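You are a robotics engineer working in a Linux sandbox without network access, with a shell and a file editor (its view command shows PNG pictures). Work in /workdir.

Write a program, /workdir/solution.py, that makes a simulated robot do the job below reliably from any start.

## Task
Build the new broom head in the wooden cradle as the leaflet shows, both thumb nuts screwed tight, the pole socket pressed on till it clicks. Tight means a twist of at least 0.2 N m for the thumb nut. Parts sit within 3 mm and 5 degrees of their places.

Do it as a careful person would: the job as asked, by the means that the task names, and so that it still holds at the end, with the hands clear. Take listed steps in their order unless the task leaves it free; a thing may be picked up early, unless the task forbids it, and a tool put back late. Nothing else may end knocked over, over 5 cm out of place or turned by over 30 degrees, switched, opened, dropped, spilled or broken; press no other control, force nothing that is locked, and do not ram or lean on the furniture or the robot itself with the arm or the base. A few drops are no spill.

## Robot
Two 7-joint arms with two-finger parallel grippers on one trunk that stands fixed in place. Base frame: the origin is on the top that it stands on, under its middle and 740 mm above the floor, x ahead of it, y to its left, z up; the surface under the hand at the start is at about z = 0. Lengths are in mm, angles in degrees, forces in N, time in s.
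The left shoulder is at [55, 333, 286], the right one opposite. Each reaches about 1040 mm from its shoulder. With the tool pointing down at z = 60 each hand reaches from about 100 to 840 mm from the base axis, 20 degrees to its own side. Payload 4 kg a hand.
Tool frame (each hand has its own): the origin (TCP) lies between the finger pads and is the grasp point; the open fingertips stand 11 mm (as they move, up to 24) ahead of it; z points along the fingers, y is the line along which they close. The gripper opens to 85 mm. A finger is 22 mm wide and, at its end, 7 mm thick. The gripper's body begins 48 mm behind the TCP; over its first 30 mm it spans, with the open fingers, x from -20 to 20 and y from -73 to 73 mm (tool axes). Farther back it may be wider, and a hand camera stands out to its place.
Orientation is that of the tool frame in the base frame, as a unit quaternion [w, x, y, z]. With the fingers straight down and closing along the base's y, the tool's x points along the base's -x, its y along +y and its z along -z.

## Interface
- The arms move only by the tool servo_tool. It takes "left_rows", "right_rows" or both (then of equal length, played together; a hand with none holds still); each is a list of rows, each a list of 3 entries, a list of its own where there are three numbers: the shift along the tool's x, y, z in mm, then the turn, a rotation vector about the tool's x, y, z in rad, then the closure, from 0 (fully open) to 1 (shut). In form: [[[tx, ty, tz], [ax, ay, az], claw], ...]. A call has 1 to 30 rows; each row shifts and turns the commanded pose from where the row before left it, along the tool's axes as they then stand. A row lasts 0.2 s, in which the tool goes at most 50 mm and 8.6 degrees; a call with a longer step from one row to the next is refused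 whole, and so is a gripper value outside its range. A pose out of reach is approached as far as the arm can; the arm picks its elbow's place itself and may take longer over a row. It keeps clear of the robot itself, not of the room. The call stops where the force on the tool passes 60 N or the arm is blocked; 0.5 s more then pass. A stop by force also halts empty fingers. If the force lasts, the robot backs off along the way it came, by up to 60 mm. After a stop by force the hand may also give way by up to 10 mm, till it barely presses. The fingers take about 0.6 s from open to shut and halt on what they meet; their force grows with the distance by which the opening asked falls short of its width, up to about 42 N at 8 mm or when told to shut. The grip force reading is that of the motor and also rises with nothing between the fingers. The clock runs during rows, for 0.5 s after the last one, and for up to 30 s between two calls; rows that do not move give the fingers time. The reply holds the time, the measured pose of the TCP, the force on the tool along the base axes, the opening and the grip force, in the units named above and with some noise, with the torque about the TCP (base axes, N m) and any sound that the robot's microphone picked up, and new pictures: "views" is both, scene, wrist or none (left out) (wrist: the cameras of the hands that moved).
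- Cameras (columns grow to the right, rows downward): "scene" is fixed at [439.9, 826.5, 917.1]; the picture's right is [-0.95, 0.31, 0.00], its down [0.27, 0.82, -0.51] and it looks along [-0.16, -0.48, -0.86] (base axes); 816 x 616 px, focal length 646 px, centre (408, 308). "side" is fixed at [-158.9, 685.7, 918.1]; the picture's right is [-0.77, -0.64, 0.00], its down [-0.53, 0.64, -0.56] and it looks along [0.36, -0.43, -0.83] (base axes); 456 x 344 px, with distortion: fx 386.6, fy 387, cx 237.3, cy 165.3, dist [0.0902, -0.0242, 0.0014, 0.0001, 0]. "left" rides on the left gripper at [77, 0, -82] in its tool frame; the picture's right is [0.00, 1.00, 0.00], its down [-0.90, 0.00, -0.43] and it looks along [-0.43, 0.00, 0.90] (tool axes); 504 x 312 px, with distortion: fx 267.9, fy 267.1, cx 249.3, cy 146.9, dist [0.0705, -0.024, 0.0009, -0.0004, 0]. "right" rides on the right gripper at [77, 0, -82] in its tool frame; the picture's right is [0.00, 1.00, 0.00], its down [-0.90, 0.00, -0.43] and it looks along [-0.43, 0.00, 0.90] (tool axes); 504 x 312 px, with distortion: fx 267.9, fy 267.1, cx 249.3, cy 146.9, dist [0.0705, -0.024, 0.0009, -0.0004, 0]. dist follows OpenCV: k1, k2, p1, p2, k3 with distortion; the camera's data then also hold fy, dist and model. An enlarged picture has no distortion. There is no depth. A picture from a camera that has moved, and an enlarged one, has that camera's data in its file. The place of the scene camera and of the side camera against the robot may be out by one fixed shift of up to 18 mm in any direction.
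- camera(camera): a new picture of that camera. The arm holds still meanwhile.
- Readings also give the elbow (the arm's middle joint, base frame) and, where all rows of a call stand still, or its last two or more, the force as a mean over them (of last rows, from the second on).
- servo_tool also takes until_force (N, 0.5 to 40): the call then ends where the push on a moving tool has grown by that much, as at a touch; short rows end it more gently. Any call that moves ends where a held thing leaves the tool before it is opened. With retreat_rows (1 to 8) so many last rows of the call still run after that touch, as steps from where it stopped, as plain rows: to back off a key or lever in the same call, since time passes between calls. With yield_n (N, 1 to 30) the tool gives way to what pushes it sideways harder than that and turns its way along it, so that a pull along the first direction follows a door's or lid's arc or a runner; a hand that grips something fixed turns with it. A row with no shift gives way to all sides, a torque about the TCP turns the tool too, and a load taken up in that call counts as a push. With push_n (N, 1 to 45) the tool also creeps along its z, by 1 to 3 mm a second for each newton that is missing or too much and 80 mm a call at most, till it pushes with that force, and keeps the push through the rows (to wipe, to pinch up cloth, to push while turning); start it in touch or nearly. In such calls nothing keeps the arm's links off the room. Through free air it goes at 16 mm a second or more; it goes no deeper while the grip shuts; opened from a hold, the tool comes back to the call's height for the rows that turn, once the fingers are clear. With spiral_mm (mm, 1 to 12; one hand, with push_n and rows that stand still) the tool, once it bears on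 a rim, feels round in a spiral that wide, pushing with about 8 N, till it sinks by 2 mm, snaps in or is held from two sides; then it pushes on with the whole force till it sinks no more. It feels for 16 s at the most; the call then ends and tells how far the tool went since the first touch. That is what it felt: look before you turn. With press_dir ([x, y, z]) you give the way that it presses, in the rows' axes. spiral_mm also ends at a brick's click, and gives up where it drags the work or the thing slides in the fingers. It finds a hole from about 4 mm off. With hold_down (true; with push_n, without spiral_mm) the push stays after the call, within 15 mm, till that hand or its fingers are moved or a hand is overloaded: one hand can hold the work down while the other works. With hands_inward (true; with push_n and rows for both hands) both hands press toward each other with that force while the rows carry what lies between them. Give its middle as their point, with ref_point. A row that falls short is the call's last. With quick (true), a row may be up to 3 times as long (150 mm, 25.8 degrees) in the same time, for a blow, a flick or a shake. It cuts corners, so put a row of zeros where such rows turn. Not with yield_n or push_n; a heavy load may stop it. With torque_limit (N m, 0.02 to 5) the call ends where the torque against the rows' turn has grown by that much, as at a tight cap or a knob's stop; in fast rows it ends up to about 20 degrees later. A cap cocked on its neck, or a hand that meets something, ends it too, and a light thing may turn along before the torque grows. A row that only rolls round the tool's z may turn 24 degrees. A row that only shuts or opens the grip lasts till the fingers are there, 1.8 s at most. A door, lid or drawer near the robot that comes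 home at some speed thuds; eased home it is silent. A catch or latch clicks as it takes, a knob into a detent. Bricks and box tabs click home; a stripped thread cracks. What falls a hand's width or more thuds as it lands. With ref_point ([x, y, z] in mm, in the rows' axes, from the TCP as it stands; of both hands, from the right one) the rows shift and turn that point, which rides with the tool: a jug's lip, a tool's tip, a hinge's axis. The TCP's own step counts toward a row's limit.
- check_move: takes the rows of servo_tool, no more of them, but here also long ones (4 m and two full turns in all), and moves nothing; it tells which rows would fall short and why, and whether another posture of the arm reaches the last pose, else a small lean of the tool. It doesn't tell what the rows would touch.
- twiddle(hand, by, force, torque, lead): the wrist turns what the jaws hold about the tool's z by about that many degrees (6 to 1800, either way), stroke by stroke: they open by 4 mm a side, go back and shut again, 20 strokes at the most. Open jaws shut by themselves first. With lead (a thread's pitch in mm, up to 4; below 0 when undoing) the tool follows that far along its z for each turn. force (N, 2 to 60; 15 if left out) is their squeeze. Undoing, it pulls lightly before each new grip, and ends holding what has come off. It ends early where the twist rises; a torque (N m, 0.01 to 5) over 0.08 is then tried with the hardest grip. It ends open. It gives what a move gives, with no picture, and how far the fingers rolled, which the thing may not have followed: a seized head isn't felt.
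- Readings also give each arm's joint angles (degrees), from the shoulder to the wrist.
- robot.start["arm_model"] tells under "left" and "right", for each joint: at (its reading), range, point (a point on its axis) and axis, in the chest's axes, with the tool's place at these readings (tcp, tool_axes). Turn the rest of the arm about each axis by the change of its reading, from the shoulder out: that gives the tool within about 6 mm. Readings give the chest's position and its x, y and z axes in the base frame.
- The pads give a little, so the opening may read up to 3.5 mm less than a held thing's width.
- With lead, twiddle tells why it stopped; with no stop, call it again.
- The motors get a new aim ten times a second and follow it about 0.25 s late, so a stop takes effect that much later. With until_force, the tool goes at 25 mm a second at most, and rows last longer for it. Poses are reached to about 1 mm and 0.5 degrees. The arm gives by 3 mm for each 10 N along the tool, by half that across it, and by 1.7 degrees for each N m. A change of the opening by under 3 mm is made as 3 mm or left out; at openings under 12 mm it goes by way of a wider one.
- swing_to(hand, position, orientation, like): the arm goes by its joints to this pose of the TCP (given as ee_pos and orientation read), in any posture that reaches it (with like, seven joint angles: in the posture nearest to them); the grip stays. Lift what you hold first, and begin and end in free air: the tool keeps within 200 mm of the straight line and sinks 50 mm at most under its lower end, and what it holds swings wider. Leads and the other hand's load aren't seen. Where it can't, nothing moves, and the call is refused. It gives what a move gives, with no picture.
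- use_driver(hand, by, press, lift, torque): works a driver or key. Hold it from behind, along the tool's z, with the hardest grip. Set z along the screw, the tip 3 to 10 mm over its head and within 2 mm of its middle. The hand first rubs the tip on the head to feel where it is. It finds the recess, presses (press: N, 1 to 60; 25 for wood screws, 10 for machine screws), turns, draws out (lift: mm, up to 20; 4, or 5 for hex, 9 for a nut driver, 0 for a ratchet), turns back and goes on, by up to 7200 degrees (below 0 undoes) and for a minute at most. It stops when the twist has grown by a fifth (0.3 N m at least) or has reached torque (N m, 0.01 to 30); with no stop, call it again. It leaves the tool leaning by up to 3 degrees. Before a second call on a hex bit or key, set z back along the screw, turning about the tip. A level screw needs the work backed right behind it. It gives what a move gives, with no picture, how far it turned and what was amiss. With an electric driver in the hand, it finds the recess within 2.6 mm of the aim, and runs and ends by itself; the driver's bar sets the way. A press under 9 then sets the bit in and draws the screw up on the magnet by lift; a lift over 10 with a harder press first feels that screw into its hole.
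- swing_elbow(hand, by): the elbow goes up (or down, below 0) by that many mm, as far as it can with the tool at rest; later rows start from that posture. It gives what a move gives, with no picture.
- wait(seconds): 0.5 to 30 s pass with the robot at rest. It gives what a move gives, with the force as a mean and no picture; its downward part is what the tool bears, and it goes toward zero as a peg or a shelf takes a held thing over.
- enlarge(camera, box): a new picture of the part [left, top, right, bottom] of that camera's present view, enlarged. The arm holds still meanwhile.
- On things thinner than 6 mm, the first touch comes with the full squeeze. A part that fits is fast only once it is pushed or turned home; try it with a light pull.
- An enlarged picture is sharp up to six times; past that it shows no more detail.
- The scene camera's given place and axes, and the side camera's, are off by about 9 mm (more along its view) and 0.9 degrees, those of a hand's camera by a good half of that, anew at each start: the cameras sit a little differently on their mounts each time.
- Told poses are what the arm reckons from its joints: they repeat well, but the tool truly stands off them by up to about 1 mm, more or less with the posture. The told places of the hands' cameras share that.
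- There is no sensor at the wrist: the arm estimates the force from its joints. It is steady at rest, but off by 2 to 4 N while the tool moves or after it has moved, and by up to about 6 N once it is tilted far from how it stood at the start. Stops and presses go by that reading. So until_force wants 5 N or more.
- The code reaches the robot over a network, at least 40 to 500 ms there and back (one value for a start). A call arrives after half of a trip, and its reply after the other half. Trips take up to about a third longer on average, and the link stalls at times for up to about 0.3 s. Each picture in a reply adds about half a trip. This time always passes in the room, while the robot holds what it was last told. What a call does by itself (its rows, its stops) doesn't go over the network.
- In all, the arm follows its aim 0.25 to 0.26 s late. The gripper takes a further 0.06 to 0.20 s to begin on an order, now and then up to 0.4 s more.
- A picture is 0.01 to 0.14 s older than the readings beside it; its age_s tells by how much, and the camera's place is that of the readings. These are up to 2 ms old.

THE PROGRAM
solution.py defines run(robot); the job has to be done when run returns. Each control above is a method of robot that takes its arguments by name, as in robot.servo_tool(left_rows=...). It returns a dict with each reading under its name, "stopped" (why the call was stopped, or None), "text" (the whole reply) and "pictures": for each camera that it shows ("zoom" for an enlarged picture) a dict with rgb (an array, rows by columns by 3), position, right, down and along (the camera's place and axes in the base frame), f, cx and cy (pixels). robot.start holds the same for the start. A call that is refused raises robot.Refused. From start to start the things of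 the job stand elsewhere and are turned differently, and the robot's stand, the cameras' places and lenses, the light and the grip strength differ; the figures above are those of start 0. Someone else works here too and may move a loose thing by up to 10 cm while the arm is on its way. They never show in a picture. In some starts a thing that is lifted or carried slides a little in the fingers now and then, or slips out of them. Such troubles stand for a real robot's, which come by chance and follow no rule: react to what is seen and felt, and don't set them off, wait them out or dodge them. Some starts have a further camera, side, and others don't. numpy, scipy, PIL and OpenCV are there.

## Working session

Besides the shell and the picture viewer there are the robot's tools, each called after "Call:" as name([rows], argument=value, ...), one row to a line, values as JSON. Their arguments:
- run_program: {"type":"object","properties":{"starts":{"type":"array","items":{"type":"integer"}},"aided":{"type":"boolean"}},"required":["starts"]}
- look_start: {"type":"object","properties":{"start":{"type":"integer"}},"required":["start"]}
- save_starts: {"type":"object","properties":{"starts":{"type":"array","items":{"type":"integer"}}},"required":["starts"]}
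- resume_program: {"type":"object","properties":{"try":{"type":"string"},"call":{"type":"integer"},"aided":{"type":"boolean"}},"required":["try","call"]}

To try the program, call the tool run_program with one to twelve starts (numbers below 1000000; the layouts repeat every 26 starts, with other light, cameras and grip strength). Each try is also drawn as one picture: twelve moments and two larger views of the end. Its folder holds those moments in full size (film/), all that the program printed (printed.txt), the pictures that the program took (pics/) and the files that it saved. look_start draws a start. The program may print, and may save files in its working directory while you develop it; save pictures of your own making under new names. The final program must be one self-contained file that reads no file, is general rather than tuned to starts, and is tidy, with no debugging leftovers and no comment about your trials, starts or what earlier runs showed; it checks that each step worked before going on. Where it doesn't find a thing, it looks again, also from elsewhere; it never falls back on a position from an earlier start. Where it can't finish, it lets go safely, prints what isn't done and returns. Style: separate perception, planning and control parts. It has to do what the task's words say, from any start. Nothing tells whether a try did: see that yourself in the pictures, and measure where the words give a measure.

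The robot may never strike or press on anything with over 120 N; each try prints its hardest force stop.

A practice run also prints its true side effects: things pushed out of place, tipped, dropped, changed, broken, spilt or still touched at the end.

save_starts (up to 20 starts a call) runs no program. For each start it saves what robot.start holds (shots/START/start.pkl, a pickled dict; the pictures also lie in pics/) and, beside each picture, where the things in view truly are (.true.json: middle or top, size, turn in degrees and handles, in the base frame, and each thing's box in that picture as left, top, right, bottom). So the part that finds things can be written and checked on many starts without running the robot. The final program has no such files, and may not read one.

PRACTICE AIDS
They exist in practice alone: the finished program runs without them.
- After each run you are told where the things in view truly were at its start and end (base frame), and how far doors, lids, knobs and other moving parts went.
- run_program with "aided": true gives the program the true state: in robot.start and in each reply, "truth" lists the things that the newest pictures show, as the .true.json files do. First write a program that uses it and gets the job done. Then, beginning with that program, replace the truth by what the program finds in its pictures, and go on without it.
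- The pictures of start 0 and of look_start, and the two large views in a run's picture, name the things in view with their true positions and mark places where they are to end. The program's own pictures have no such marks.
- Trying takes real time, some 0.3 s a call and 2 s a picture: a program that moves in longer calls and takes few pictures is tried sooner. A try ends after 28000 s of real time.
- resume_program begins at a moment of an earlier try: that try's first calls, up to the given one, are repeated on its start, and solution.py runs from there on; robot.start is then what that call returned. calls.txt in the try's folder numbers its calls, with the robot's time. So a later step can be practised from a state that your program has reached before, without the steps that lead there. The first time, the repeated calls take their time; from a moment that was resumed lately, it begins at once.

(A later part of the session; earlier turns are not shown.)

```bash
cd /workdir; cat src/00_geometry.py src/10_parts.py
```

```text
"""Builds the broom head in its cradle.

Lengths are in mm and angles in degrees; poses are 4 x 4 matrices in the base frame.
The file runs from geometry and part models over perception, planning and control to the job.
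"""
import functools
import itertools
from typing import NamedTuple

import cv2
import numpy as np
from scipy.ndimage import distance_transform_edt, gaussian_filter
from scipy.sparse.csgraph import dijkstra
from scipy.spatial.transform import Rotation

HANDS = ("left", "right")


class Trouble(Exception):
    """A step did not work out."""


class Dropped(Trouble):
    """A part has left the fingers near a point."""

    def __init__(self, point):
        super().__init__("the part slipped out of the fingers")
        self.point = point


class NoWay(Trouble):
    """An arm cannot get where it is wanted."""


# ======================================================================================
# Geometry
# ======================================================================================

def pose_of(rotation, position):
    pose = np.eye(4)
    pose[:3, :3] = rotation
    pose[:3, 3] = position
    return pose


def shift(x=0.0, y=0.0, z=0.0):
    return pose_of(np.eye(3), (x, y, z))


def turn(axis, degrees):
    return pose_of(Rotation.from_euler(axis, degrees, degrees=True).as_matrix(), (0, 0, 0))


def motion(step):
    """The pose change for three shifts and a rotation vector in rad."""
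    return pose_of(Rotation.from_rotvec(step[3:]).as_matrix(), step[:3])


def step_of(pose):
    return np.r_[pose[:3, 3], Rotation.from_matrix(pose[:3, :3]).as_rotvec()]


def inverse(pose):
    return pose_of(pose[:3, :3].T, -pose[:3, :3].T @ pose[:3, 3])


def carry(pose, points):
    return np.asarray(points, float) @ pose[:3, :3].T + pose[:3, 3]


def unit(vectors):
    vectors = np.asarray(vectors, float)
    return vectors / np.maximum(np.linalg.norm(vectors, axis=-1, keepdims=True), 1e-9)


def difference(first, second):
    """Distance and angle between two poses."""
    step = step_of(inverse(first) @ second)
    return np.linalg.norm(step[:3]), np.degrees(np.linalg.norm(step[3:]))


def raised(pose, height):
    return shift(z=height) @ pose


class Solid:
    """A convex body between a lower and an upper polygon."""

    def __init__(self, lower, upper, bottom, top, smooth=False):
        count = len(lower)
        low, high = np.c_[lower, np.full(count, bottom)], np.c_[upper, np.full(count, top)]
        next_low, next_high = np.roll(low, -1, 0), np.roll(high, -1, 0)
        sides = unit(np.cross(next_low - low, high - low))
        up = np.array([0.0, 0.0, 1.0])
        self.corners = np.r_[low, high]
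        self.planes = np.r_[np.c_[sides, (sides * low).sum(1)], [[0, 0, -1, -bottom], [0, 0, 1, top]]]
        self.edges = []
        for i in range(count):
            self.edges += [(low[i], next_low[i], sides[i], -up, False),
                           (high[i], next_high[i], sides[i], up, False),
                           (low[i], high[i], sides[i], sides[i - 1], smooth)]


def rectangle(x0, x1, y0, y1):
    (x0, x1), (y0, y1) = sorted((x0, x1)), sorted((y0, y1))
    return np.array([[x0, y0], [x1, y0], [x1, y1], [x0, y1]], float)


def circle(radius, x=0.0, count=20):
    angles = 2 * np.pi * np.arange(count) / count
    return np.c_[x + radius * np.cos(angles), radius * np.sin(angles)]


def box(x0, x1, y0, y1, bottom, top):
    return Solid(rectangle(x0, x1, y0, y1), rectangle(x0, x1, y0, y1), bottom, top)


def slab(half_length, half_width, bottom, top):
    return box(-half_length, half_length, -half_width, half_width, bottom, top)


def cone(low_radius, high_radius, bottom, top, x=0.0):
    return Solid(circle(low_radius, x), circle(high_radius, x), bottom, top, smooth=True)


def hole(radius, z, facing, x=0.0):
    """The rim of a round hole in a face that looks up (1) or down (-1)."""
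    rim = np.c_[circle(radius, x, 12), np.full(12, z)]
    normal = np.array([0.0, 0.0, facing])
    return [(a, b, normal, normal, False) for a, b in zip(rim, np.roll(rim, -1, 0))]


class Shape:
    """A union of solids, with points along the edges that a camera can see."""

    def __init__(self, solids, rims=(), spacing=3.0):
        most = max(len(solid.planes) for solid in solids)
        self.planes = np.array([np.resize(solid.planes, (most, 4)) for solid in solids])
        self.corners = np.concatenate([solid.corners for solid in solids])
        self.low, self.high = self.corners.min(0), self.corners.max(0)
        self.middle = (self.low + self.high) / 2
        edges = self._sample([edge for solid in solids for edge in solid.edges], spacing)
        point, _, first, second, smooth = edges
        filled = sum(self.distance(point + 0.1 * (a * first + b * second)) < 0
                     for a in (-1, 1) for b in (-1, 1))
        real = np.where(smooth, self.distance(point) > -0.05, filled % 2 == 1)
        edges = [column[real] for column in edges]
        if rims:
            edges = [np.concatenate(pair) for pair in zip(edges, self._sample(rims, spacing))]
        self.points, self.tangents, self.first_normals, self.second_normals, self.smooth = edges

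    @staticmethod
    def _sample(edges, spacing):
        rows = []
        for start, end, first, second, smooth in edges:
            count = max(1, round(np.linalg.norm(end - start) / spacing))
            rows += [(start + (end - start) * (i + 0.5) / count, unit(end - start), first, second, smooth)
                     for i in range(count)]
        return [np.array(column) for column in zip(*rows)]

    def _heights(self, points):
        return np.tensordot(points, self.planes[..., :3], (-1, -1)) - self.planes[..., 3]

    def distance(self, points):
        """A lower bound of the distance from the shape, negative inside it."""
        return self._heights(points).max(-1).min(-1)

    def hides(self, points, eye):
        """Which of the points lie behind the shape, seen from the eye."""
        length = np.linalg.norm(eye - points, axis=1)[:, None]
        off_line = np.linalg.norm(np.cross(self.middle - points, eye - points), axis=1) / length[:, 0]
        if not (off_line < np.linalg.norm(self.high - self.middle)).any():
            return np.zeros(len(points), bool)
        start = self._heights(points) + 0.05
        rate = (self._heights(eye) + 0.05 - start) / length[..., None]
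        crossing = -start / np.where(np.abs(rate) < 1e-9, 1e-9, rate)
        enters = np.where(rate <= -1e-9, crossing, 0.3).max(-1)
        leaves = np.where(rate > -1e-9, crossing, np.inf).min(-1)
        return (np.maximum(enters, 0.3) < np.minimum(leaves, length)).any(1)

    def facing(self, eye):
        """Which edge points are on a side turned to the eye, and which on an outline."""
        first = ((eye - self.points) * self.first_normals).sum(1) > 0
        second = ((eye - self.points) * self.second_normals).sum(1) > 0
        return np.where(self.smooth, first != second, first | second), first != second

    def balls(self, spacing=14.0):
        """Balls (x, y, z, radius) that about fill the shape."""
        size = self.high - self.low
        radius = min(size.min() / 2, spacing * 0.6)
        axes = [np.linspace(low + radius, high - radius, int(np.ceil((high - low - 2 * radius) / spacing)) + 1)
                for low, high in zip(self.low, self.high)]
        grid = np.array(list(itertools.product(*axes)))
        grid = grid[self.distance(grid) < radius * 0.7]
        return np.c_[grid, np.full(len(grid), radius)]


# ======================================================================================
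# The parts and the hand. Each part has its origin under its middle and x along its length.
# ======================================================================================

STUD_X = 102.0
SIDES = (-1, 1)


def frame_shape():
    solids = [cone(2.9, 2.9, 11, 49, x=side * STUD_X) for side in SIDES]
    for side in SIDES:
        solids += [box(-114, 114, side * 22.7, side * 28, 0, 11.8), box(-114, 114, side * 2.5, side * 10.4, 0, 11.8),
                   box(side * 86.5, side * 114, -28, 28, 0, 11.8), box(-11.6, 11.6, side * 2.5, side * 28, 0, 11.8)]
        solids += [box(end * 80.6, end * 114, side * 2.5, side * 28, 0, 11.8) for end in SIDES]
    return Shape(solids)


def cradle_shape():
    solids = [slab(150.3, 45.2, 0, 11.5)]
    for end in SIDES:
        solids += [box(end * 98.7, end * 128.3, -37.9, 37.9, 1, 73.5),
                   box(end * 115.8, end * 128.3, -37.9, 37.9, 1, 81.7)]
        solids += [box(end * 98.7, end * 128.3, side * 29.5, side * 37.9, 1, 81.7) for side in SIDES]
    return Shape(solids)


SHAPES = {
    "cradle": cradle_shape(),
    "frame": frame_shape(),
    "strip": Shape([slab(85.4, 1.75, 0, 68), slab(88, 4.4, 67, 70), slab(15.7, 4.3, 69, 87.7)]),
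    "block": Shape([slab(32.2, 4.4, 0, 55), slab(33.7, 5.55, 54.3, 68), slab(36.9, 7.4, 67, 70),
                    slab(17.7, 4.75, 69, 87.6)], spacing=2),
    "cover": Shape([slab(114.2, 28, 0, 25.9), cone(15, 15, 25, 28.8), cone(5.4, 5.4, 28, 45.4)],
                   hole(3.7, 25.9, 1, -STUD_X) + hole(3.7, 25.9, 1, STUD_X)),
    "nut": Shape([cone(8.6, 8.6, 0, 4), cone(8.6, 13.3, 3.2, 5.01), cone(13.3, 13.3, 5, 15.1),
                  cone(12.2, 12.2, 15, 16)], hole(3.3, 16, 1) + hole(4.1, 0, -1), spacing=2),
    "socket": Shape([cone(15, 15, 0, 26), cone(15, 13.2, 26, 60)], hole(7.4, 0, -1) + hole(9.1, 60, 1)),
    "strip holder": Shape([slab(100, 25, 0, 30)]),
    "block holder": Shape([slab(100, 50, 0, 36)]),
    "leaflet": Shape([Solid(rectangle(-210, 210, -96.5, 96.5), rectangle(-210, 210, -1, 1), 0, 265)], spacing=8),
    "carton": Shape([slab(125, 35, 0, 120)], spacing=6),
}

# Where each kind of part is set down: the part that carries it, and its places on that part.
SEATS = {"frame": ("cradle", [(0, 0, 74)]),
         "strip": ("frame", [(0, 0, -54.5)]),
         "block": ("frame", [(46.1 * end, 16.5 * side, -54.5) for end in SIDES for side in SIDES]),
         "cover": ("frame", [(0, 0, 12)]),
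         "nut": ("frame", [(STUD_X * end, 0, 43.5) for end in SIDES]),
         "socket": ("cover", [(0, 0, 39)])}
# How much farther down a part goes when it is screwed or pressed home.
HOME_TRAVEL = {"nut": 5.5, "socket": 10.0}
SEATED = 3.0  # a part this near the level of its seat is in it
ROUND = ("nut", "socket")

# The ways a thing can rest on the table, as rolls about its length; it starts in the first.
ROLLS = {"frame": (0, 90, 127), "cover": (0, 90, 139), "strip": (0, 87.7), "block": (0, 87.4),
         "nut": (0, 90, 180), "socket": (92.5, 0, 180)}
IN_HOLDER = {"strip": 6.0, "block": 6.0}
ALONG, ACROSS, UPWARD = np.eye(3)


def rest_pose(kind, x, y, heading, roll=None):
    """How a thing of this kind rests with its middle over a point, on the table or upright in its holder."""
    roll = ROLLS.get(kind, [0])[0] if roll is None else roll
    pose = turn("z", heading) @ turn("x", roll) @ shift(*-SHAPES[kind].middle)
    height = IN_HOLDER.get(kind, 0.0) if roll == 0 else 0.0
    return shift(x, y, height - carry(pose, SHAPES[kind].corners)[:, 2].min()) @ pose


class Grip(NamedTuple):
    """A place on a part for the pads."""
    point: tuple
    width: float
    floor: float = -np.inf  # a grip that can seat the part keeps the fingertips above this height on it
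    cost: float = 0.0
    closing: np.ndarray = ACROSS
    offsets: tuple = (0,)  # how far to the side of the point the middle of the pads may lie


GRIPS = {"frame": [Grip((x, 0, 6), 56, 2.5, abs(x) / 20) for x in (0, -35, 35, -62, 62)],
         "strip": [Grip((0, 0, 80), 8.8, 72.5)],
         "block": [Grip((0, 0, 80), 9.9, 72.5)],
         "cover": [Grip((x, 0, 14), 56, 4, abs(x) / 20) for x in (0, -35, 35, -62, 62)],
         "nut": [Grip((0, 0, 9), 26.8, 2.5)],
         "socket": [Grip((0, 0, 24), 30, 4)]}
ASIDE = (-3, 3, -6, 6)
# Further grips, for a part that has fallen.
RESCUE_GRIPS = {
    "frame": [Grip((x, y, 5.9), 11.8, cost=2, closing=UPWARD) for x in (-60, 60) for y in (-24, 24)],
    "cover": [Grip((x, y, 13), 25.9, cost=2, closing=UPWARD) for x in (-60, 60) for y in (-24, 24)],
    "strip": [Grip((0, 0, 83), 31.4, cost=2, closing=ALONG)]
             + [Grip((x, 0, z), 3.5, cost=3) for x, z in ((-72, 45), (72, 45), (0, 12))]
             + [Grip((x, 0, 68), 8.8, cost=5) for x in (-70, -45, 45, 70)],
    "block": [Grip((0, 0, 52), 67.4, cost=1, closing=ALONG), Grip((0, 0, 28), 64.4, cost=3, closing=ALONG),
              Grip((0, 0, 83), 35.4, cost=4, closing=ALONG), Grip((0, 0, 20), 8.8, cost=3)],
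    "nut": [Grip((0, 0, 9), 26.8, 2.5, 1, offsets=ASIDE), Grip((0, 0, 8), 26.8, cost=2, offsets=(0, *ASIDE)),
            Grip((0, 0, 8), 16, cost=3, closing=UPWARD, offsets=(0, *ASIDE))],
    "socket": [Grip((0, 0, 24), 30, cost=2), Grip((0, 0, 45), 28.4, 4, 2),
               Grip((0, 0, 30), 60, cost=3, closing=UPWARD, offsets=(0, *ASIDE))]}

CAMERA_MOUNT = pose_of(np.array([[0, -0.9026, -0.4305], [1, 0, 0], [0, -0.4305, 0.9026]]), (77, 0, -82))


def fingertip(width):
    """How far the fingertips stand ahead of the TCP."""
    return np.interp(width, [0, 30, 56, 72, 85], [24, 23.5, 20, 16, 11])


def finger_solids(width):
    """The fingers as far as the hand camera sees them, in the tool frame."""
    half, tip = width / 2, fingertip(width)
    solids = []
    for side in SIDES:
        solids += [box(-11.5, 11.5, side * (half - 0.5), side * (half + 8), tip - 40, tip + 0.5),
                   box(-9, 9, side * half, side * (half + 14), tip - 45, tip - 12),
                   box(-19, 19, side * (half + 1), side * (half + 40), tip - 62, tip - 40)]
    return solids


class Thing:
    def __init__(self, kind, pose):
        self.kind = kind
        self.shape = SHAPES[kind]
        self.pose = pose
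        self.score = 0.0
        self.seated = False
        self.examined = False
        self.fallen = False
        self.origins = []  # the poses from which it has been picked up

    @property
    def middle(self):
        return carry(self.pose, self.shape.middle)

    @property
    def corners(self):
        return carry(self.pose, self.shape.corners)

    def level(self, height):
        """Stands the thing upright at a height, where it is."""
        heading = np.degrees(np.arctan2(self.pose[1, 0], self.pose[0, 0]))
        self.pose = shift(*self.middle[:2], height) @ turn("z", heading)

    def off_level(self, seat, travel=0.0):
        """How far the thing, at its worst end, is over a seat or under its travel; infinite where it is beside it."""
        local = inverse(seat) @ self.pose
        if np.hypot(*local[:2, 3]) > 7 or local[2, 2] < 0.9:
            return np.inf
        return max(local[2, 3], -travel - local[2, 3], 0) + np.abs(local[2, :2]) @ self.shape.high[:2]

    def sits_in(self, seat):
        return self.off_level(seat, HOME_TRAVEL.get(self.kind, 0.0)) < SEATED


class World:
    """What is known of the table: the things on it, and how far it is free of walls."""

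    def __init__(self, start):
        self.things = []
        self.left = max(415.0, start["left_ee_pos"][1] + 100)
        self.right = min(-415.0, start["right_ee_pos"][1] - 100)
        self.back = 630.0
        self.floor = 285.0

    def all(self, kind):
        return [thing for thing in self.things if thing.kind == kind]

    def loose(self, kind):
        return [thing for thing in self.all(kind) if not thing.seated]

    def besides(self, *excluded):
        return [thing for thing in self.things if thing not in excluded]

    def widen(self, back, left, right):
        """Takes the room to be free, but for a margin, as far as the table has been seen."""
        self.back = max(self.back, back - 25)
        self.left, self.right = max(self.left, left - 80), min(self.right, right + 80)

    def bounds(self, point=(0, 0), reach=np.inf):
        """The part of the table (x0, x1, y0, y1) within reach of a point."""
        x, y = point[:2]
        return (max(0, x - reach), min(self.back + 25, x + reach),
                max(self.right - 80, y - reach), min(self.left + 80, y + reach))

    def walls(self):
        """The limits of the free room to the back, left and right, moved out to where a fallen part lies."""
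        points = np.concatenate([[(self.back, self.left, 0), (self.back, self.right, 0)],
                                 *(thing.corners for thing in self.things if thing.fallen)])
        return points[:, 0].max(), points[:, 1].max(), points[:, 1].min()
```

```bash
cd /workdir; cat src/20_perception.py
```

```text
# ======================================================================================
# Perception
# ======================================================================================

TABLE_CHROMA = np.array([-0.095, -0.17])
# Each kind of thing is sought by its colour against a background, at one height, on a grid of some width.
LOOKS = {"leaflet": ("paper", "table", 3, 8), "carton": ("green", "table", 118, 6), "cradle": ("wood", "table", 7, 5),
         "frame": ("grey", "table", 11, 3), "strip": ("orange", "wood", 74, 3), "block": ("green", "wood", 74, 3),
         "cover": ("blue", "table", 25, 4), "nut": ("grey", "table", 13, 3), "socket": ("grey", "table", 15, 3)}


def ramp(values, zero, one):
    return np.clip((values - zero) / (one - zero), 0, 1)


class Camera:
    """What has been learnt of one hand camera: how it sits on its mount, and its colour cast."""

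    def __init__(self):
        self.correction = np.eye(4)
        self.table_pixels = np.zeros((0, 2))
        self.gains = np.ones(3, np.float32)

    def learn_cast(self, rgb):
        """Takes the cast from the pale green of the table top in a picture from high up."""
        light = np.log(cv2.blur(rgb.astype(np.float32), (5, 5))[::6, ::6].reshape(-1, 3) + 3)
        chroma = light[:, [0, 2]] - light[:, [1]]
        red, blue = (chroma - TABLE_CHROMA).T
        table = (light[:, 1] > 4) & (red + blue > -0.25) & (red + blue < 0.12) & (np.abs(red - blue) < 0.33)
        self.table_pixels = np.r_[self.table_pixels, chroma[table]]
        if len(self.table_pixels):
            red, blue = np.exp(TABLE_CHROMA - np.median(self.table_pixels, axis=0))
            self.gains = np.array([red, 1, blue], np.float32)


class View:
    """A picture of a hand camera. The fingers and the given balls of the robot are masked out."""

    def __init__(self, picture, camera, tool, width, robot=()):
        self.camera = camera
        axes = Rotation.from_matrix(np.c_[picture["right"], picture["down"], picture["along"]])
        self.told = pose_of(axes.as_matrix(), picture["position"])
        self.tool = tool
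        self.focal = np.array([picture["f"], picture.get("fy", picture["f"])])
        self.centre = np.array([picture["cx"], picture["cy"]])
        self.lens = picture.get("dist", np.zeros(5))
        raw = picture["rgb"].astype(np.float32)
        self.image = cv2.GaussianBlur(raw, (0, 0), 0.7)
        self.grain = float(np.abs(raw - self.image).mean(-1)[::2, ::2].mean())
        self.size = np.array(raw.shape[1::-1])
        self.fingers = [carry(tool, solid.corners) for solid in finger_solids(width)]
        self.robot = robot
        self._colours = self._coloured_for = self._mask = self._masked_for = None

    @property
    def pose(self):
        return self.told @ self.camera.correction

    @property
    def eye(self):
        return self.pose[:3, 3]

    def project(self, points):
        local = carry(inverse(self.pose), points)
        flat = np.clip(local[..., :2] / np.maximum(local[..., 2:], 5), -3, 3)
        x, y = flat[..., 0], flat[..., 1]
        k1, k2, p1, p2, _ = self.lens
        square = np.minimum(x * x + y * y, 1.6)
        scale = 1 + k1 * square + k2 * square ** 2
        bent = np.stack([x * scale + 2 * p1 * x * y + p2 * (square + 2 * x * x),
                         y * scale + 2 * p2 * x * y + p1 * (square + 2 * y * y)], -1)
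        return np.where(local[..., 2:] > 5, bent * self.focal + self.centre, -9999.0)

    def sample(self, image, pixels, method=cv2.INTER_LINEAR):
        grid = (pixels - 0.5).astype(np.float32).reshape(len(pixels), -1, 2)
        return cv2.remap(image, grid, None, method).reshape(pixels.shape[:-1] + image.shape[2:])

    def _blank(self, mask, bodies):
        for body in bodies:
            pixels = self.project(body)
            pixels = pixels[pixels[:, 0] > -9999]
            if len(pixels) > 2:
                cv2.fillConvexPoly(mask, cv2.convexHull(pixels.round().astype(np.int32)), 0)
        return mask

    def mask(self, screens=()):
        """One where the table is in free view, zero behind the robot and the screening things."""
        if self._masked_for is not self.camera.correction:
            self._masked_for = self.camera.correction
            around = unit(list(itertools.product((-1, 0, 1), repeat=3)))
            self._mask = self._blank(np.pad(np.ones(self.size[::-1] - 10, np.float32), 5),
                                     self.fingers + [ball[:3] + ball[3] * around for ball in self.robot])
        return self._blank(self._mask.copy(), [thing.corners for thing in screens])

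    def colour(self, name):
        """How much each pixel is of the named colour, from zero to one."""
        if self._coloured_for is not self.camera.gains:
            self._coloured_for = self.camera.gains
            light = np.log(cv2.GaussianBlur(self.image, (0, 0), 0.7) * self.camera.gains + 4)
            red, blue = light[..., 0] - light[..., 1], light[..., 2] - light[..., 1]
            bright = light[..., 1] - np.percentile(light[::4, ::4, 1], 80)
            greenish = (red * TABLE_CHROMA[0] + blue * TABLE_CHROMA[1]) / (TABLE_CHROMA @ TABLE_CHROMA)
            warm = 0.87 * red - 0.49 * blue
            neutral = ramp(np.abs(warm), 0.09, 0.05)
            shares = {
                "table": ramp(greenish, 0.2, 0.45) * ramp(greenish, 1.9, 1.5) * ramp(np.abs(warm), 0.05, 0.025),
                "bare table": ramp(greenish, 0.55, 0.75) * ramp(greenish, 1.9, 1.5) * ramp(np.abs(warm), 0.07, 0.04),
                "grey": ramp(greenish, 0.6, 0.25) * neutral,
                "steel": np.maximum(ramp(greenish, 0.6, 0.25), 0.7 * ramp(bright, -0.35, -0.6)) * neutral,
                "paper": ramp(np.hypot(red - 0.03, blue + 0.07), 0.06, 0.035) * ramp(bright, -1.0, -0.6),
                "blue": ramp(-warm, 0.0, 0.05) * ramp(greenish, 0.5, 0.2) * ramp(bright, -1.7, -1.2),
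                "black": ramp(bright, -0.9, -1.3) * ramp(greenish, 0.7, 0.4) * ramp(np.abs(warm), 0.2, 0.12),
                "wood": ramp(warm, 0.11, 0.18) * ramp(warm, 0.58, 0.42),
                "orange": ramp(warm, 0.42, 0.58),
                "green": ramp(-red, 0.18, 0.28) * ramp(-blue, 0.05, 0.15)}
            self._colours = {colour: share.astype(np.float16) for colour, share in shares.items()}
        return self._colours[name].astype(np.float32)

    def box_round(self, points, margin):
        """The box to enlarge so that it holds the points and a margin in mm."""
        pixels = np.clip(self.project(points), 0, self.size)
        pad = margin * self.focal[0] / np.linalg.norm(points - self.eye, axis=1).min()
        size = self.size * np.clip(((np.ptp(pixels, axis=0) + 2 * pad) / self.size).max(), 1 / 5, 1)
        corner = np.clip((pixels.min(0) + pixels.max(0) - size) / 2, 0, self.size - size)
        return [int(value) for value in (*corner, *(corner + size))]


# ---- Seeking things by colour and outline

def colour_maps(views, colours, height, xs, ys, screens=()):
    """The share of each colour at each point of a level grid, over all the views."""
    grid = np.stack([*np.meshgrid(xs, ys), np.full((len(ys), len(xs)), float(height))], -1)
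    totals, weight = np.zeros((len(colours), len(ys), len(xs))), 0.01
    for view in views:
        pixels = view.project(grid)
        share = view.sample(view.mask(screens), pixels) * 500 ** 2 / ((grid - view.eye) ** 2).sum(-1)
        totals += [share * view.sample(view.colour(colour), pixels) for colour in colours]
        weight = weight + share
    return (totals / weight).astype(np.float32)


def propose(kind, views, bounds, screens, count):
    """Likely resting poses of a kind of thing within bounds (x0, x1, y0, y1), with their colour scores."""
    colour, background, height, cell = LOOKS[kind]
    shape, rest = SHAPES[kind], rest_pose(kind, 0, 0, 0)
    extent = np.linalg.norm(np.ptp(carry(rest, shape.corners)[:, :2], axis=0)) / 2
    half = int(extent / cell) + 4
    xs, ys = (np.arange(low - half * cell, high + (half + 1) * cell, cell) for low, high in (bounds[:2], bounds[2:]))
    own, behind = colour_maps(views, (colour, background), height, xs, ys, screens)
    offsets = np.arange(-half, half + 1) * cell
    grid = np.stack([*np.meshgrid(offsets, offsets), np.full((len(offsets),) * 2, float(height))], -1)
    inside = shape.distance(carry(inverse(rest), grid)) < 0
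    around = (cv2.distanceTransform((~inside).astype(np.uint8), cv2.DIST_L2, 3) <= 3) & ~inside
    pattern = (inside / inside.sum() - around / around.sum()).astype(np.float32)
    headings = [0.0] if kind == "nut" else np.arange(0, 180, np.clip(np.degrees(1.5 * cell / extent), 3, 10))
    scores = []
    for heading in headings:
        turned = cv2.warpAffine(pattern, cv2.getRotationMatrix2D((half, half), -heading, 1), pattern.shape)
        scores.append(np.sqrt(np.maximum(cv2.matchTemplate(own, turned, cv2.TM_CCORR), 0)
                              * np.maximum(cv2.matchTemplate(behind, -turned, cv2.TM_CCORR), 0.1)))
    scores = np.array(scores)
    best, found = scores.max(0), []
    for _ in range(count):
        row, column = np.unravel_index(best.argmax(), best.shape)
        heading = headings[scores[:, row, column].argmax()]
        found.append((float(best[row, column]), rest_pose(kind, xs[column + half], ys[row + half], heading)))
        cv2.circle(best, (int(column), int(row)), int(np.clip(extent, 20, 38) / cell), -1, -1)
    return found


def table_extent(views):
    """How far to the back, left and right the table top has been seen."""
    xs, ys = np.arange(100, 900, 5.0), np.arange(-1100, 1100, 5.0)
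    table = (colour_maps(views, ["bare table"], 0, xs, ys)[0] > 0.7).astype(np.uint8)
    table = cv2.morphologyEx(table, cv2.MORPH_OPEN, np.ones((7, 7), np.uint8))
    rows, columns = np.flatnonzero(table.sum(1) > 20), np.flatnonzero(table.sum(0) > 12)
    return (xs[columns[-1]], ys[rows[-1]], ys[rows[0]]) if len(rows) and len(columns) else (0, 0, 0)


# ---- Fitting models to edges

class Edges:
    """The visible edge points of a thing in one view, each with the picture's contrast across it."""

    STEP = 0.5

    def __init__(self, view, thing, others, reach):
        shape, eye = thing.shape, carry(inverse(thing.pose), view.eye)
        points = carry(thing.pose, shape.points)
        pixels = view.project(points)
        seen, outline = shape.facing(eye)
        own = np.flatnonzero(seen)
        own = own[~shape.hides(shape.points[own], eye)]
        chosen = own[(view.sample(view.mask(), pixels) > 0.99)[own]]
        for body in others:
            back = inverse(body.pose)
            chosen = chosen[~body.shape.hides(carry(back, points[chosen]), carry(back, view.eye))]
        self.share_in_view = len(chosen) / max(len(own), 1)
        chosen = chosen[np.unique(pixels[chosen] // 2 @ (1, 1000), return_index=True)[1]]
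        self.points, self.outline, pixels = points[chosen], outline[chosen], pixels[chosen]
        tangents = unit(view.project(self.points + 0.1 * shape.tangents[chosen] @ thing.pose[:3, :3].T) - pixels)
        normals = tangents[:, ::-1] * (-1, 1)
        self.pixels, self.normals = pixels, normals
        self.slopes = np.stack([((view.project(self.points + 0.1 * axis) - pixels) * normals).sum(1) / 0.1
                                for axis in np.eye(3)], 1)
        self.scale = view.focal[0] / np.linalg.norm(thing.middle - view.eye)
        count = int((reach * self.scale + 4) / self.STEP)
        self.offsets = np.arange(-count, count + 1) * self.STEP
        self.slope = self.contrast = np.zeros((0, len(self.offsets)))
        if len(pixels):
            across = np.arange(-count - 2, count + 3) * self.STEP
            spots = (pixels[:, None, None] + across[:, None, None] * normals[:, None, None]
                     + np.array([-1.2, 0, 1.2])[:, None] * tangents[:, None, None])
            colours = view.sample(view.image, spots, cv2.INTER_CUBIC).mean(2)
            self.slope = np.linalg.norm(colours[:, 4:] - colours[:, :-4], axis=-1)
            ratio = self.slope / (1.5 + view.grain + 0.06 * colours[:, 2:-2].mean(-1))
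            self.contrast = ratio ** 2 / (1 + ratio ** 2)
        left, right = np.roll(self.slope, 1, 1), np.roll(self.slope, -1, 1)
        self.peaks = self.contrast * ((self.slope > left) & (self.slope >= right))
        self.peaks[:, [0, -1]] = 0
        self.places = self.offsets + self.STEP / 2 * (left - right) / np.minimum(left + right - 2 * self.slope, -1e-6)

    def jacobian(self, pivot):
        """How far each point moves across its edge, in pixels, for small motions in the pivot's axes."""
        return np.c_[self.slopes @ pivot[:3, :3], np.cross(self.points - pivot[:3, 3], self.slopes) @ pivot[:3, :3]]

    def agreement(self, motions, jacobian, blur):
        """The summed contrast under the points after each of the motions."""
        spread = np.exp(-0.5 * ((self.offsets[:, None] - self.offsets) / blur) ** 2)
        soft = np.minimum(self.peaks @ spread, 1) * np.where(self.outline, 1, 0.6)[:, None]
        sums = []
        for first in range(0, len(motions), 200):
            index = ((motions[first:first + 200] @ jacobian.T - self.offsets[0]) / self.STEP).round().astype(int)
            sums.append(soft[np.arange(len(soft)), np.clip(index, 0, len(self.offsets) - 1)].sum(1))
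        return np.concatenate(sums)

    def nearest(self, expected, window):
        """The offset and the weight of the picture's edge that is nearest to each expected offset."""
        merit = self.peaks * np.exp(-0.5 * ((self.offsets - expected[:, None]) / window) ** 2)
        rows, best = np.arange(len(merit)), merit.argmax(1)
        return np.where(merit[rows, best] > 0, self.places[rows, best], 0), merit[rows, best]


def in_sight(thing, eye, others, balls):
    """The share of the upper half of a thing that neither other things nor the balls hide from an eye."""
    points = carry(thing.pose, thing.shape.points)
    points = points[points[:, 2] >= np.median(points[:, 2])][::3]
    rays, to_balls = unit(eye - points), balls[:, :3] - points[:, None]
    along = np.clip(np.einsum("pbk,pk->pb", to_balls, rays), 0, np.linalg.norm(eye - thing.middle))
    free = (np.linalg.norm(to_balls - along[..., None] * rays[:, None], axis=-1) > balls[:, 3]).all(1)
    for body in others:
        back = inverse(body.pose)
        free &= ~body.shape.hides(carry(back, points), carry(back, eye))
    return free.mean()


def sweep(edge_sets, pivot, spread):
    """The motion, on a grid within the six spreads, that lays the edges best on those of the pictures."""
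    jacobians = [edges.jacobian(pivot) for edges in edge_sets]
    effect = spread * np.sqrt((np.concatenate(jacobians) ** 2).mean(0))
    cell = 0.7
    while np.prod(2 * np.round(effect / cell) + 1) > 6000:
        cell *= 1.1
    steps = np.array(list(itertools.product(*(np.arange(-n, n + 1) / max(n, 1) for n in np.round(effect / cell)))))
    score = sum(edges.agreement(steps * spread, jacobian, max(0.8, 0.7 * cell))
                for edges, jacobian in zip(edge_sets, jacobians))
    return steps[(score * (1 - 0.02 * (steps ** 2).sum(1))).argmax()] * spread


def settle(edge_sets, jacobians, expected, spread, so_far):
    """Robust least squares for a motion, with the whole motion so far held within the spread."""
    jacobian, expected = np.concatenate(jacobians), list(expected)
    prior = 1 / np.maximum(spread, 1e-6) ** 2
    for window in (1.6, 1.3, 1.0, 0.8, 0.8):
        found = [edges.nearest(each, window) for edges, each in zip(edge_sets, expected)]
        offsets, weights = (np.concatenate(column) for column in zip(*found))
        weighted = jacobian.T * weights
        step = np.linalg.solve(weighted @ jacobian + np.diag(prior), weighted @ offsets - prior * so_far)
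        expected = [each @ step for each in jacobians]
    return step


def fit(thing, views, spread, others=(), pivot=None, inner=False):
    """Moves a thing onto its edges in the views and returns the share of its outline that is borne out.

    The spread gives three shifts in mm and three turns in degrees, in the pivot's axes or else the base's.
    With inner, the share is that of all its visible edges, and it counts for less where few of them are in view.
    """
    pivot = shift(*thing.middle) if pivot is None else pivot
    spread = np.r_[spread[:3], np.radians(spread[3:])]
    radius = np.linalg.norm(thing.shape.high - thing.shape.low) / 2
    total = np.zeros(6)
    for narrowing in (1, 0.3, 0):
        reach = narrowing * (1.3 * spread[:3].max() + radius * spread[3:].max())
        edge_sets = [Edges(view, thing, others, reach) for view in views]
        edge_sets = [edges for edges in edge_sets if len(edges.points) > 5]
        if not edge_sets:
            return 0.0
        jacobians = [edges.jacobian(pivot) for edges in edge_sets]
        step = sweep(edge_sets, pivot, spread * narrowing) if narrowing else np.zeros(6)
        step = settle(edge_sets, jacobians, [each @ step for each in jacobians], spread, total)
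        thing.pose = pivot @ motion(step) @ inverse(pivot) @ thing.pose
        pivot, total = pivot @ shift(*step[:3]), total + step
    weights = [edges.nearest(jacobian @ step, max(1.0, 0.5 * edges.scale))[1][edges.outline | inner]
               for edges, jacobian in zip(edge_sets, jacobians)]
    in_view = sum(edges.share_in_view for edges in edge_sets) / min(len(views), 3)
    share = float(np.concatenate(weights).sum() / (sum(map(len, weights)) + 5))
    return share * min(in_view / 0.35, 1) if inner else share


def refine(thing, views, spread, others=(), pivot=None):
    """A copy of a thing, fitted close to where it was thought to be, or farther off where that is clearly better."""
    near, far = Thing(thing.kind, thing.pose), Thing(thing.kind, thing.pose)
    near.score = fit(near, views, np.minimum(spread, 1.5), others, pivot)
    far.score = fit(far, views, spread, others, pivot)
    return far if far.score > near.score + 0.04 else near


def seems_slid(thing, view, others):
    """Whether the edges of a long thing are borne out better some way along its length."""
    def score(along):
        slid = Thing(thing.kind, thing.pose @ shift(along))
        return fit(slid, [view], [6, 1, 0, 0, 0, 0.5], others, thing.pose, inner=True)

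    return max(score(side * along) for side in SIDES for along in range(24, 100, 12)) > score(0) + 0.05


def calibrate(views, target, others):
    """Corrects a camera's mount, and the pose of a fixed target, from views of it at several turns of the hand.

    Returns the share of the target's outline that the views then bear out.
    """
    camera = views[0].camera
    spread = np.array([6, 6, 6, 0.015, 0.015, 0.015, 50, 50, 0.02, 1e-5, 1e-5, 0.2])
    for reach in (12.0, 6.0, 3.0, 0.0, 0.0):
        pivot = shift(*target.middle)
        edge_sets, jacobians, expected = [], [], []
        for view in views:
            alone = Thing(target.kind, target.pose)
            if reach:
                fit(alone, [view], reach * np.array([1, 1, 0.7, 0.04, 0.04, 0.2]), others,
                    pose_of(view.pose[:3, :3], target.middle))
            edges = Edges(view, target, others, 2 * reach)
            edge_sets.append(edges)
            jacobians.append(np.c_[-edges.jacobian(view.pose), edges.jacobian(pivot)])
            moved = view.project(carry(alone.pose @ inverse(target.pose), edges.points))
            expected.append(((moved - edges.pixels) * edges.normals).sum(1))
        step = settle(edge_sets, jacobians, expected, spread, np.r_[step_of(camera.correction), np.zeros(6)])
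        camera.correction = camera.correction @ motion(step[:6])
        target.pose = pivot @ motion(step[6:]) @ inverse(pivot) @ target.pose
    return fit(target, views, np.zeros(6), others)


# ---- Telling what stands where

LEAST_SCORE = {"leaflet": 0.10, "carton": 0.10, "cradle": 0.12, "frame": 0.12, "strip": 0.09, "block": 0.09,
               "cover": 0.12, "nut": 0.12, "socket": 0.14}
ON_TABLE = {"leaflet": [45, 45, 0, 0, 0, 3], "carton": [25, 25, 0, 0, 0, 4], "nut": [6, 6, 0, 0, 0, 0],
            "socket": [6, 6, 0, 0, 0, 8], "block": [6, 6, 0, 0, 0, 6]}


def overlap(first, second):
    return (np.linalg.norm(first.middle - second.middle) < 20
            or second.shape.distance(carry(inverse(second.pose), first.middle)) < 3)


def identify(kind, views, bounds, known, count=1):
    """Up to count things of a kind within the bounds, the surest first; none lies in a known thing."""
    screens = [thing for thing in known if kind in ("nut", "socket") or thing.kind in ("leaflet", "carton")]
    rated = []
    for colour_score, pose in propose(kind, views, bounds, screens, count + 4):
        thing = Thing(kind, pose)
        if colour_score > 0.1:
            thing.score = colour_score * fit(thing, views, ON_TABLE.get(kind, [8, 8, 0, 0, 0, 3]), known)
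            rated.append(thing)
    found = []
    for thing in sorted(rated, key=lambda thing: -thing.score):
        if thing.score > LEAST_SCORE[kind] and not any(overlap(thing, other) for other in [*known, *found]):
            found.append(thing)
    return found[:count]


def holder_of(kind, parts, views):
    """The holder in which these parts stand."""
    x, y, _ = np.mean([part.middle for part in parts], 0)
    holder = Thing(kind, pose_of(parts[0].pose[:3, :3], (x, y, 0)))
    full = kind == "strip holder" or len(parts) == 4
    fit(holder, views, [6, 6, 0, 0, 0, 2] if full else [52, 30, 0, 0, 0, 2], parts, holder.pose)
    return holder
```

```bash
cd /workdir/work; ls; cat dev.py hooks.py exp0.py; cat na.py; ls ../runs | tail -20; ls /tmp/*.pkl
```

```text
a.py
a.txt
all0.png
all1.png
b.py
b.txt
build.sh
c.py
cases
cases.py
ce.py
dev.py
df2.py
df3.py
dimfit.py
es.py
ev.py
ex_base.py
exp0.py
exp1.py
exp2.py
exp_close.py
exp_survey.py
far.py
fars
fd.py
ff.py
fit1.pkl
fit2.pkl
fp.py
fq.py
hooks.py
ih.py
jumps.py
lay.png
lay.py
lc.py
leaf.png
lib.py
lk.py
lw.py
m.png
m1.png
m2.png
mont.py
ms.py
ms2.py
na.py
nn.py
np.py
nutfit.py
nutfit2.py
pv.py
q1.py
q2.py
q3.py
q4.py
q5.py
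q6.py
q7.py
rp.py
src_v1
src_v2
src_v3
src_v4
src_v5
src_v6
src_v7
st.py
sub.py
sw.py
sw_035.pkl
sw_036.pkl
t1.py
te.py
tf.py
tf2.py
tf3.py
ti.py
tr.py
ts.py
u.py
v1.py
v2.py
v3.py
v4.py

# ---- dev wrapper
import pickle, time
np.set_printoptions(precision=1, suppress=True, linewidth=200)
LOG = []; STATES = {}; VERBOSE = globals().get('VERBOSE', 0); RESUME = globals().get('RESUME'); B = []; NOTE = open('notes.txt', 'w')
KINDS = {'slotted frame':'frame','bristle block':'block','squeegee strip':'strip','head cover':'cover','thumb nut':'nut','pole socket':'socket'}
def note(*a):
    print(f'[{len(LOG)-1}]', *a, file=NOTE, flush=True)
def _state():
    b = B[0]; w = b.world
    return dict(things=[(t.kind, t.pose.copy(), t.seated) for t in w.things], extra=[dict(examined=t.examined, fallen=t.fallen, origins=list(t.origins)) for t in w.things], room=(w.left, w.right, w.back, w.floor), hand=b.hand,
                cams={h: (c.correction.copy(), np.median(c.table_pixels, axis=0)[None] if len(c.table_pixels) else c.table_pixels) for h, c in b.scout.cameras.items()},
                arms={h: (a.aim.copy(), a.closure) for h, a in b.rig.arms.items()})
class Rec:
    def __init__(s, r):
        s.r = r; s.start = r.start; s.Refused = r.Refused; s.t0 = time.time()
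        if RESUME:
            L, S = pickle.load(open(f'/workdir/runs/{RESUME[0]}/log.pkl', 'rb')); LOG.extend(L[:RESUME[1] + 1]); STATES.update({k: v for k, v in S.items() if k <= RESUME[1]})
            s.start = dict(L[0][2])
            for n, k, o in LOG[1:]: s.start.update({a: b for a, b in o.items() if a != 'pictures'})
            s.state = S.get(RESUME[1] + 1) or S[RESUME[1]]
        else: LOG.append(('start', {}, r.start))
    def __getattr__(s, n):
        def f(**k):
            st = _state() if B else None
            try: o = getattr(s.r, n)(**k)
            except s.Refused as e:
                note('   REFUSED', n, {a: np.round(b, 2) for a, b in k.items() if a in ('position', 'like')}, e); raise
            STATES[len(LOG)] = st; LOG.append((n, k, o))
            if 'clock' in o:
                h = k.get('hand', 'left' if 'left_rows' in k else 'right')
                extra = [l for l in o['text'].split('\n') if not l.startswith(('left', 'right', 'clock', 'chest', 'stops so', 'stopped'))]
                odd = o['stopped'] and 'as much as was asked' not in o['stopped'] and 'it sank and' not in o['stopped']; extra = [e for e in extra if 'since the first' not in e]
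                if VERBOSE or odd or extra:
                    note(f"   {o['clock']:.0f}s/{time.time()-s.t0:.0f} {n[:5]} {h[0]}", o[h + '_ee_pos'], 'w', o[h + '_gripper_width'], 'j7', o[h + '_joint angles'][6], 'F%s M%s' % (o[h + '_ft_force'], o[h + '_moment']),
                      {a: b for a, b in k.items() if a in ('until_force', 'push_n', 'spiral_mm')} or '', (o['stopped'] or '')[:160], *extra)
            return o
        return f
def _wrap(cls, name, show):
    if not hasattr(cls, name): return
    f = getattr(cls, name)
    def g(self, *a, **k):
        pre = show(self, a, None, None)
        try: r = f(self, *a, **k)
        except Trouble as e: note(name, 'TROUBLE', e); raise
        note(name, show(self, a, r, pre)); return r
    setattr(cls, name, g)
def _st(T): return (step_of(T) * [1, 1, 1, 57.3, 57.3, 57.3]).round(1)
def _true(t):
    for n, k, o in LOG[:-4:-1]:
        c = [(np.array(x['centre']) - t.middle, x) for x in o.get('truth', []) if KINDS.get(x['name']) == t.kind]
        if c:
            d, x = min(c, key=lambda e: np.linalg.norm(e[0]))
            return f' TRUE-EST {d}' + (f" tilt {x.get('tilt')}/{np.degrees(np.arccos(np.clip(t.pose[2, 2], -1, 1))):.0f}" if t.fallen else '')
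    return ''
_init = Builder.__init__
def _binit(s, robot):
    _init(s, robot); B.append(s)
    if RESUME:
        st = robot.state; s.hand = st['hand']; w = s.world; w.left, w.right, w.back, w.floor = st['room']
        for k, p, seated in st['things']: w.things.append(Thing(k, p)); w.things[-1].seated = seated
        for t, e in zip(w.things, st.get('extra', [])): vars(t).update(e)
        for h in HANDS:
            s.scout.cameras[h].correction, s.scout.cameras[h].table_pixels = st['cams'][h]
            s.rig.arms[h].aim, s.rig.arms[h].closure = st['arms'][h]
        s.scout.survey = lambda: None
        if not globals().get('LOST'):
            for k in SEATS:
                for t in w.loose(k) if w.all(SEATS[k][0]) else []: s.note_seat(t)
Builder.__init__ = _binit
#HOOKS
_run = run
def run(robot):
    try: _run(Rec(robot))
    finally: STATES[len(LOG)] = _state(); pickle.dump((LOG, STATES), open('log.pkl', 'wb'))
def _s_inspect(s, a, r, pre):
    t = a[1]
    if pre is None: return t.pose.copy()
    return f'{t.kind} {a[0][0]} {r} sup {t.score:.2f} mid {t.middle} moved {_st(inverse(pre) @ t.pose)}' + _true(t)
def _s_touch(s, a, r, pre):
    return 1 if pre is None else f'err {s.measured[:3,3]-a[0][:3,3]} F {s.readings[s.hand+"_ft_force"]}'
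for _n in ('inspect', 'line_up', 'examine', 'tell_ends', 'watch'): _wrap(Scout, _n, _s_inspect)
_wrap(Arm, 'touch_down', _s_touch)
_wrap(Scout, 'take_stock', lambda s, a, r, pre: 1 if pre is None else f'missing {r} ' + ' '.join(f'{t.kind[:2]}{t.score:.2f}' for t in s.world.things))
_wrap(Builder, 'pick', lambda s, a, r, pre: 1 if pre is None else f'{a[0].hand} cost {a[0].cost:.1f} tilt {slant(s.arm.aim[:3,2]):.0f} w {s.arm.width} t {s.arm.readings["clock"]:.0f}')
_wrap(Builder, 'bring', lambda s, a, r, pre: 1 if pre is None else f'----- seated {s.thing.seated} h {s.thing.off_level(s.seat(*a)):.1f} real {time.time()-s.rig.robot.t0:.0f}')
_wrap(Builder, 'fasten', lambda s, a, r, pre: 1 if pre is None else f'----- {r} h {s.thing.off_level(raised(s.seat(s.thing.kind, a[0]), -HOME_TRAVEL[s.thing.kind])):.1f}')
_wrap(Builder, 'let_go', lambda s, a, r, pre: 1)
def _verbose(cls, name):
    f = getattr(cls, name)
    def g(*a, **k):
        global VERBOSE
        v = VERBOSE; VERBOSE = 1
        try: return f(*a, **k)
        finally: VERBOSE = v
    setattr(cls, name, g)
if globals().get('TALK'): _verbose(Builder, 'press'); _verbose(Builder, 'tighten')
if globals().get('SKIP_NUTS'):
    _fasten = Builder.fasten; Builder.fasten = lambda s, p: s.thing.kind == 'nut' or _fasten(s, p)
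_wrap(Arm, 'feel_round', lambda s, a, r, pre: s.measured if pre is None else f'{s.measured[:3,3]-pre[:3,3]}')
if globals().get('WATCH'):
    _lower = Builder.lower
    def _lw(s, goal, feel):
        h = _lower(s, goal, feel)
        if feel and s.thing.kind in WATCH and not getattr(s.thing, 'w', 0): s.thing.w = 1; return 99
        return h
    Builder.lower = _lw
_wrap(Scout, 'make_sure', lambda s, a, r, pre: a[0].middle if pre is None else f'{pre} -> ' + (f'{r.score:.2f} {r.middle}' + _true(r) if r else 'None'))
_wrap(Scout, 'find_fallen', lambda s, a, r, pre: 1 if pre is None else f'{a[1]} {bool(r)}')
_wrap(Handling, 'plan', lambda s, a, r, pre: time.time() if pre is None else f'{r.route} {r.reach.hand} {r.reach.cost:.1f} w{r.reach.grasp and r.reach.grasp.width} {time.time() - pre:.0f}s' if s.thing.fallen or r.route != 'seat' else '')
_wrap(Builder, 'hand_over', lambda s, a, r, pre: 1 if pre is None else f'{s.hand} w {s.arm.width} t {s.arm.readings["clock"]:.0f}')
if globals().get('LOST'):
    _bring = Builder.bring; _L = [LOST]
    def _br(s, kind, place):
        if _L:
            _L.pop(); s.thing = min(s.world.loose(kind), key=lambda t: np.linalg.norm(t.middle - s.arm.measured[:3, 3])); s.thing.origins.append(s.thing.pose)
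            raise Dropped(s.arm.measured[:3, 3] if LOST == 1 else np.array(LOST))
        return _bring(s, kind, place)
    Builder.bring = _br
if globals().get('DROP'):
    _carry = Builder.carry
    def _ca(s, goals):
        todo = DROP.get(s.thing.kind)
        frac = todo.pop(0) if todo and not s.thing.fallen else None
        if frac is None: return _carry(s, goals)
        frac, lean = frac if isinstance(frac, tuple) else (frac, 0)
        joints = s.arm.joints + frac * (goals[0][1] - s.arm.joints); chain = s.rig.planner.chains[s.hand]
        _carry(s, s.rig.ranked(s.hand, [raised(chain.place(joints)[0][0], dz) @ turn('x', lean) for dz in (20, 60, 100)], 3)[:2])
        s.arm.grip(85); s.arm.move(s.arm.aim, rest=4); note('DROPPED at', s.arm.measured[:3, 3])
        raise Dropped(s.arm.measured[:3, 3])
    Builder.carry = _ca
if globals().get('STOP_AFTER'):
    _inst = Builder.install
    def _in(s, kind, place):
        if kind == STOP_AFTER: raise SystemExit('stop')
        _inst(s, kind, place)
    Builder.install = _in
if globals().get('MAX_TROUBLES'):
    _lg = Builder.let_go; _N = []
    def _lg2(s):
        _N.append(1)
        if len(_N) > MAX_TROUBLES: raise SystemExit('too many troubles')
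        _lg(s)
    Builder.let_go = _lg2
_wrap(Builder, 'reseat', lambda s, a, r, pre: 1 if pre is None else 'done')
_wrap(Builder, 'recover', lambda s, a, r, pre: 1 if pre is None else '')
_build = Builder.build
def _bu(s):
    try: _build(s)
    except Exception:
        import traceback; note('EXC', traceback.format_exc()[-900:]); raise
Builder.build = _bu
if globals().get('FLIP'):
    _br2 = Builder.bring
    def _fl(s, kind, place):
        rolls = FLIP.pop(kind, None)
        if not rolls: return _br2(s, kind, place)
        for roll in rolls:
            t = s.thing = min(s.world.loose(kind), key=lambda t: (not t.fallen, np.linalg.norm(t.middle - (400, 0, 0))))
            if kind == 'socket' and not t.examined: s.scout.tell_ends(nearest_hand(t), t)
            t.fallen = True; H = Handling(s.rig.planner, t, s.seat(kind, place)); x, y = next(free_spots(t, s.world))
            goals = [g for h in (-90, -135, -45, 180, 0) for g in seat_variants(kind, rest_pose(kind, x, y, h, roll))]
            reach = H.pick_for(t, goals, s.hand_costs()); note('FLIP', roll, reach.cost)
            s.approach(reach); s.pick(reach); s.set_down(s.carry_over(goals)); s.arm.release(); s.find_again(kind, t.middle, True)
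        s.thing = next(t for t in s.world.loose(kind) if t.fallen)
    Builder.bring = _fl
if globals().get('RIDE'):
    _inst2 = Builder.install
    def _ri(s, kind, place):
        if kind in RIDE:
            off = RIDE.pop(kind); parts = [t for t in s.world.things if t.seated]; frame = s.base_of('strip')
            s.reseat(frame, s.seat('frame', SEATS['frame'][1][0]) @ shift(*off[:2]) @ turn('z', off[2]), [p for p in parts if p.kind not in ROUND]); note('RIDDEN')
            s.check_head()
        _inst2(s, kind, place)
    Builder.install = _ri
if globals().get('CHECK_FIRST'):
    _bu3 = Builder.build
    def _cf(s):
        for t in s.world.things: t.seated = t.seated or t.kind in CHECK_FIRST
        s.to_do = [e for e in s.to_do if e[0] not in CHECK_FIRST]; s.check_head(); _bu3(s)
    Builder.build = _cf
_verbose(Builder, 'drag')
_co = Builder.close_on
def _co2(s, thing, reach):
    try: return _co(s, thing, reach)
    except Trouble:
        a = s.rig.arms[reach.hand]; tool = thing.pose @ reach.grasp.pose
        note('Error close_on off', _st(inverse(tool) @ a.measured), 'w', a.width, reach.grasp.width, 'tipz', carry(a.measured @ shift(z=fingertip(a.width)), tip_corners(a.width - 16))[:, 2].min().round(1), 'grasp', _st(reach.grasp.pose)); raise
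Builder.close_on = _co2
MAX_TROUBLES = 8
"""anomalies only: na.py RUNPREFIX"""
import sys, glob, re
for pre in sys.argv[1:]:
  for d in sorted(glob.glob(f'/workdir/runs/{pre}*')):
    try: L = open(d + '/notes.txt').read().split('\n')
    except FileNotFoundError: print('==', d, 'no notes'); continue
    print('==', d.split('/')[-1], open(d + '/printed.txt').read().strip().split('}')[-1][:200])
    out = []
    for l in L:
        n = (re.match(r'\[(\d+)\]', l) or [0, '?'])[1]
        if 'TROUBLE' in l:
            if ' bring ' in l or ' fasten ' in l or ' recover ' in l: out.append(f'{n}:T ' + l.split('TROUBLE')[1][:70])
        elif 'DROPPED' in l: out.append(n + ':DROP')
        elif 'REFUSED' in l: out.append(f'{n}:ref')
        elif 'EXC' in l or 'Error' in l: out.append(l[:300])
        elif 'make_sure' in l: out.append(n + ':ms' + re.sub(r'\.\d*(?=[ \]])(?! \[)', '', re.sub(r'\s+', ' ', l.split('->')[1])).replace('TRUE-EST ', 'e').replace('[ ', '['))
        elif 'find_fallen' in l: out.append(l.split('fallen ')[1])
        elif 'hand_over' in l or 'reseat' in l: out.append(re.sub(r'\s+', ' ', l)[:130])
        elif 'take_stock' in l and 'missing []' not in l: out.append(f'{n}:' + re.search(r'missing \[.*?\]', l)[0])
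        elif re.search(r' plan \w', l) and not re.search(r'plan table \w+ [\d.]+ w30', l): out.append(l[:60])
        elif ' watch ' in l: out.append(f'{n}:wa ' + ' '.join(l.split()[2:7]))
        elif ' fasten ' in l: out.append(f'{n}:f' + l.split(' h ')[-1])
        elif 'heard' in l and 'snap' not in l and 'thud' not in l: out.append(f'{n}:' + l[l.index('heard'):][:40])
        elif 'stopped' in l and 'torque asked' not in l and 'left the tool' not in l and 'as was asked' not in l: out.append(f'{n}:' + l[l.index('stopped'):][:90])
        elif 'touch_down' in l:
            z = float(re.search(r'err \[(.*?)\]', l)[1].split()[2])
            if z > 14: out.append(f'{n}:td{z:.0f}')
        elif re.search(r' (inspect|examine|tell_ends) ', l):
            s = float(re.search(r'sup ([\d.]+)', l)[1])
            if s < 0.58: out.append(f'{n}:' + ' '.join(l.split()[1:3]) + f' {s}')
    print('  ', re.sub(r'DROP \| \d+:T  the part slipped out of the fingers', 'DROP', ' | '.join(out))[:2600])
035_start279
035_start289
036_start286
036_start287
036_start288
036_start290
036_start292
036_start296
037_start339
037_start367
037_start395
037_start423
037_start451
037_start480
038_start534
038_start561
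038_start590
038_start598
038_start626
038_start654
/tmp/sock.pkl
/tmp/v286.pkl
```

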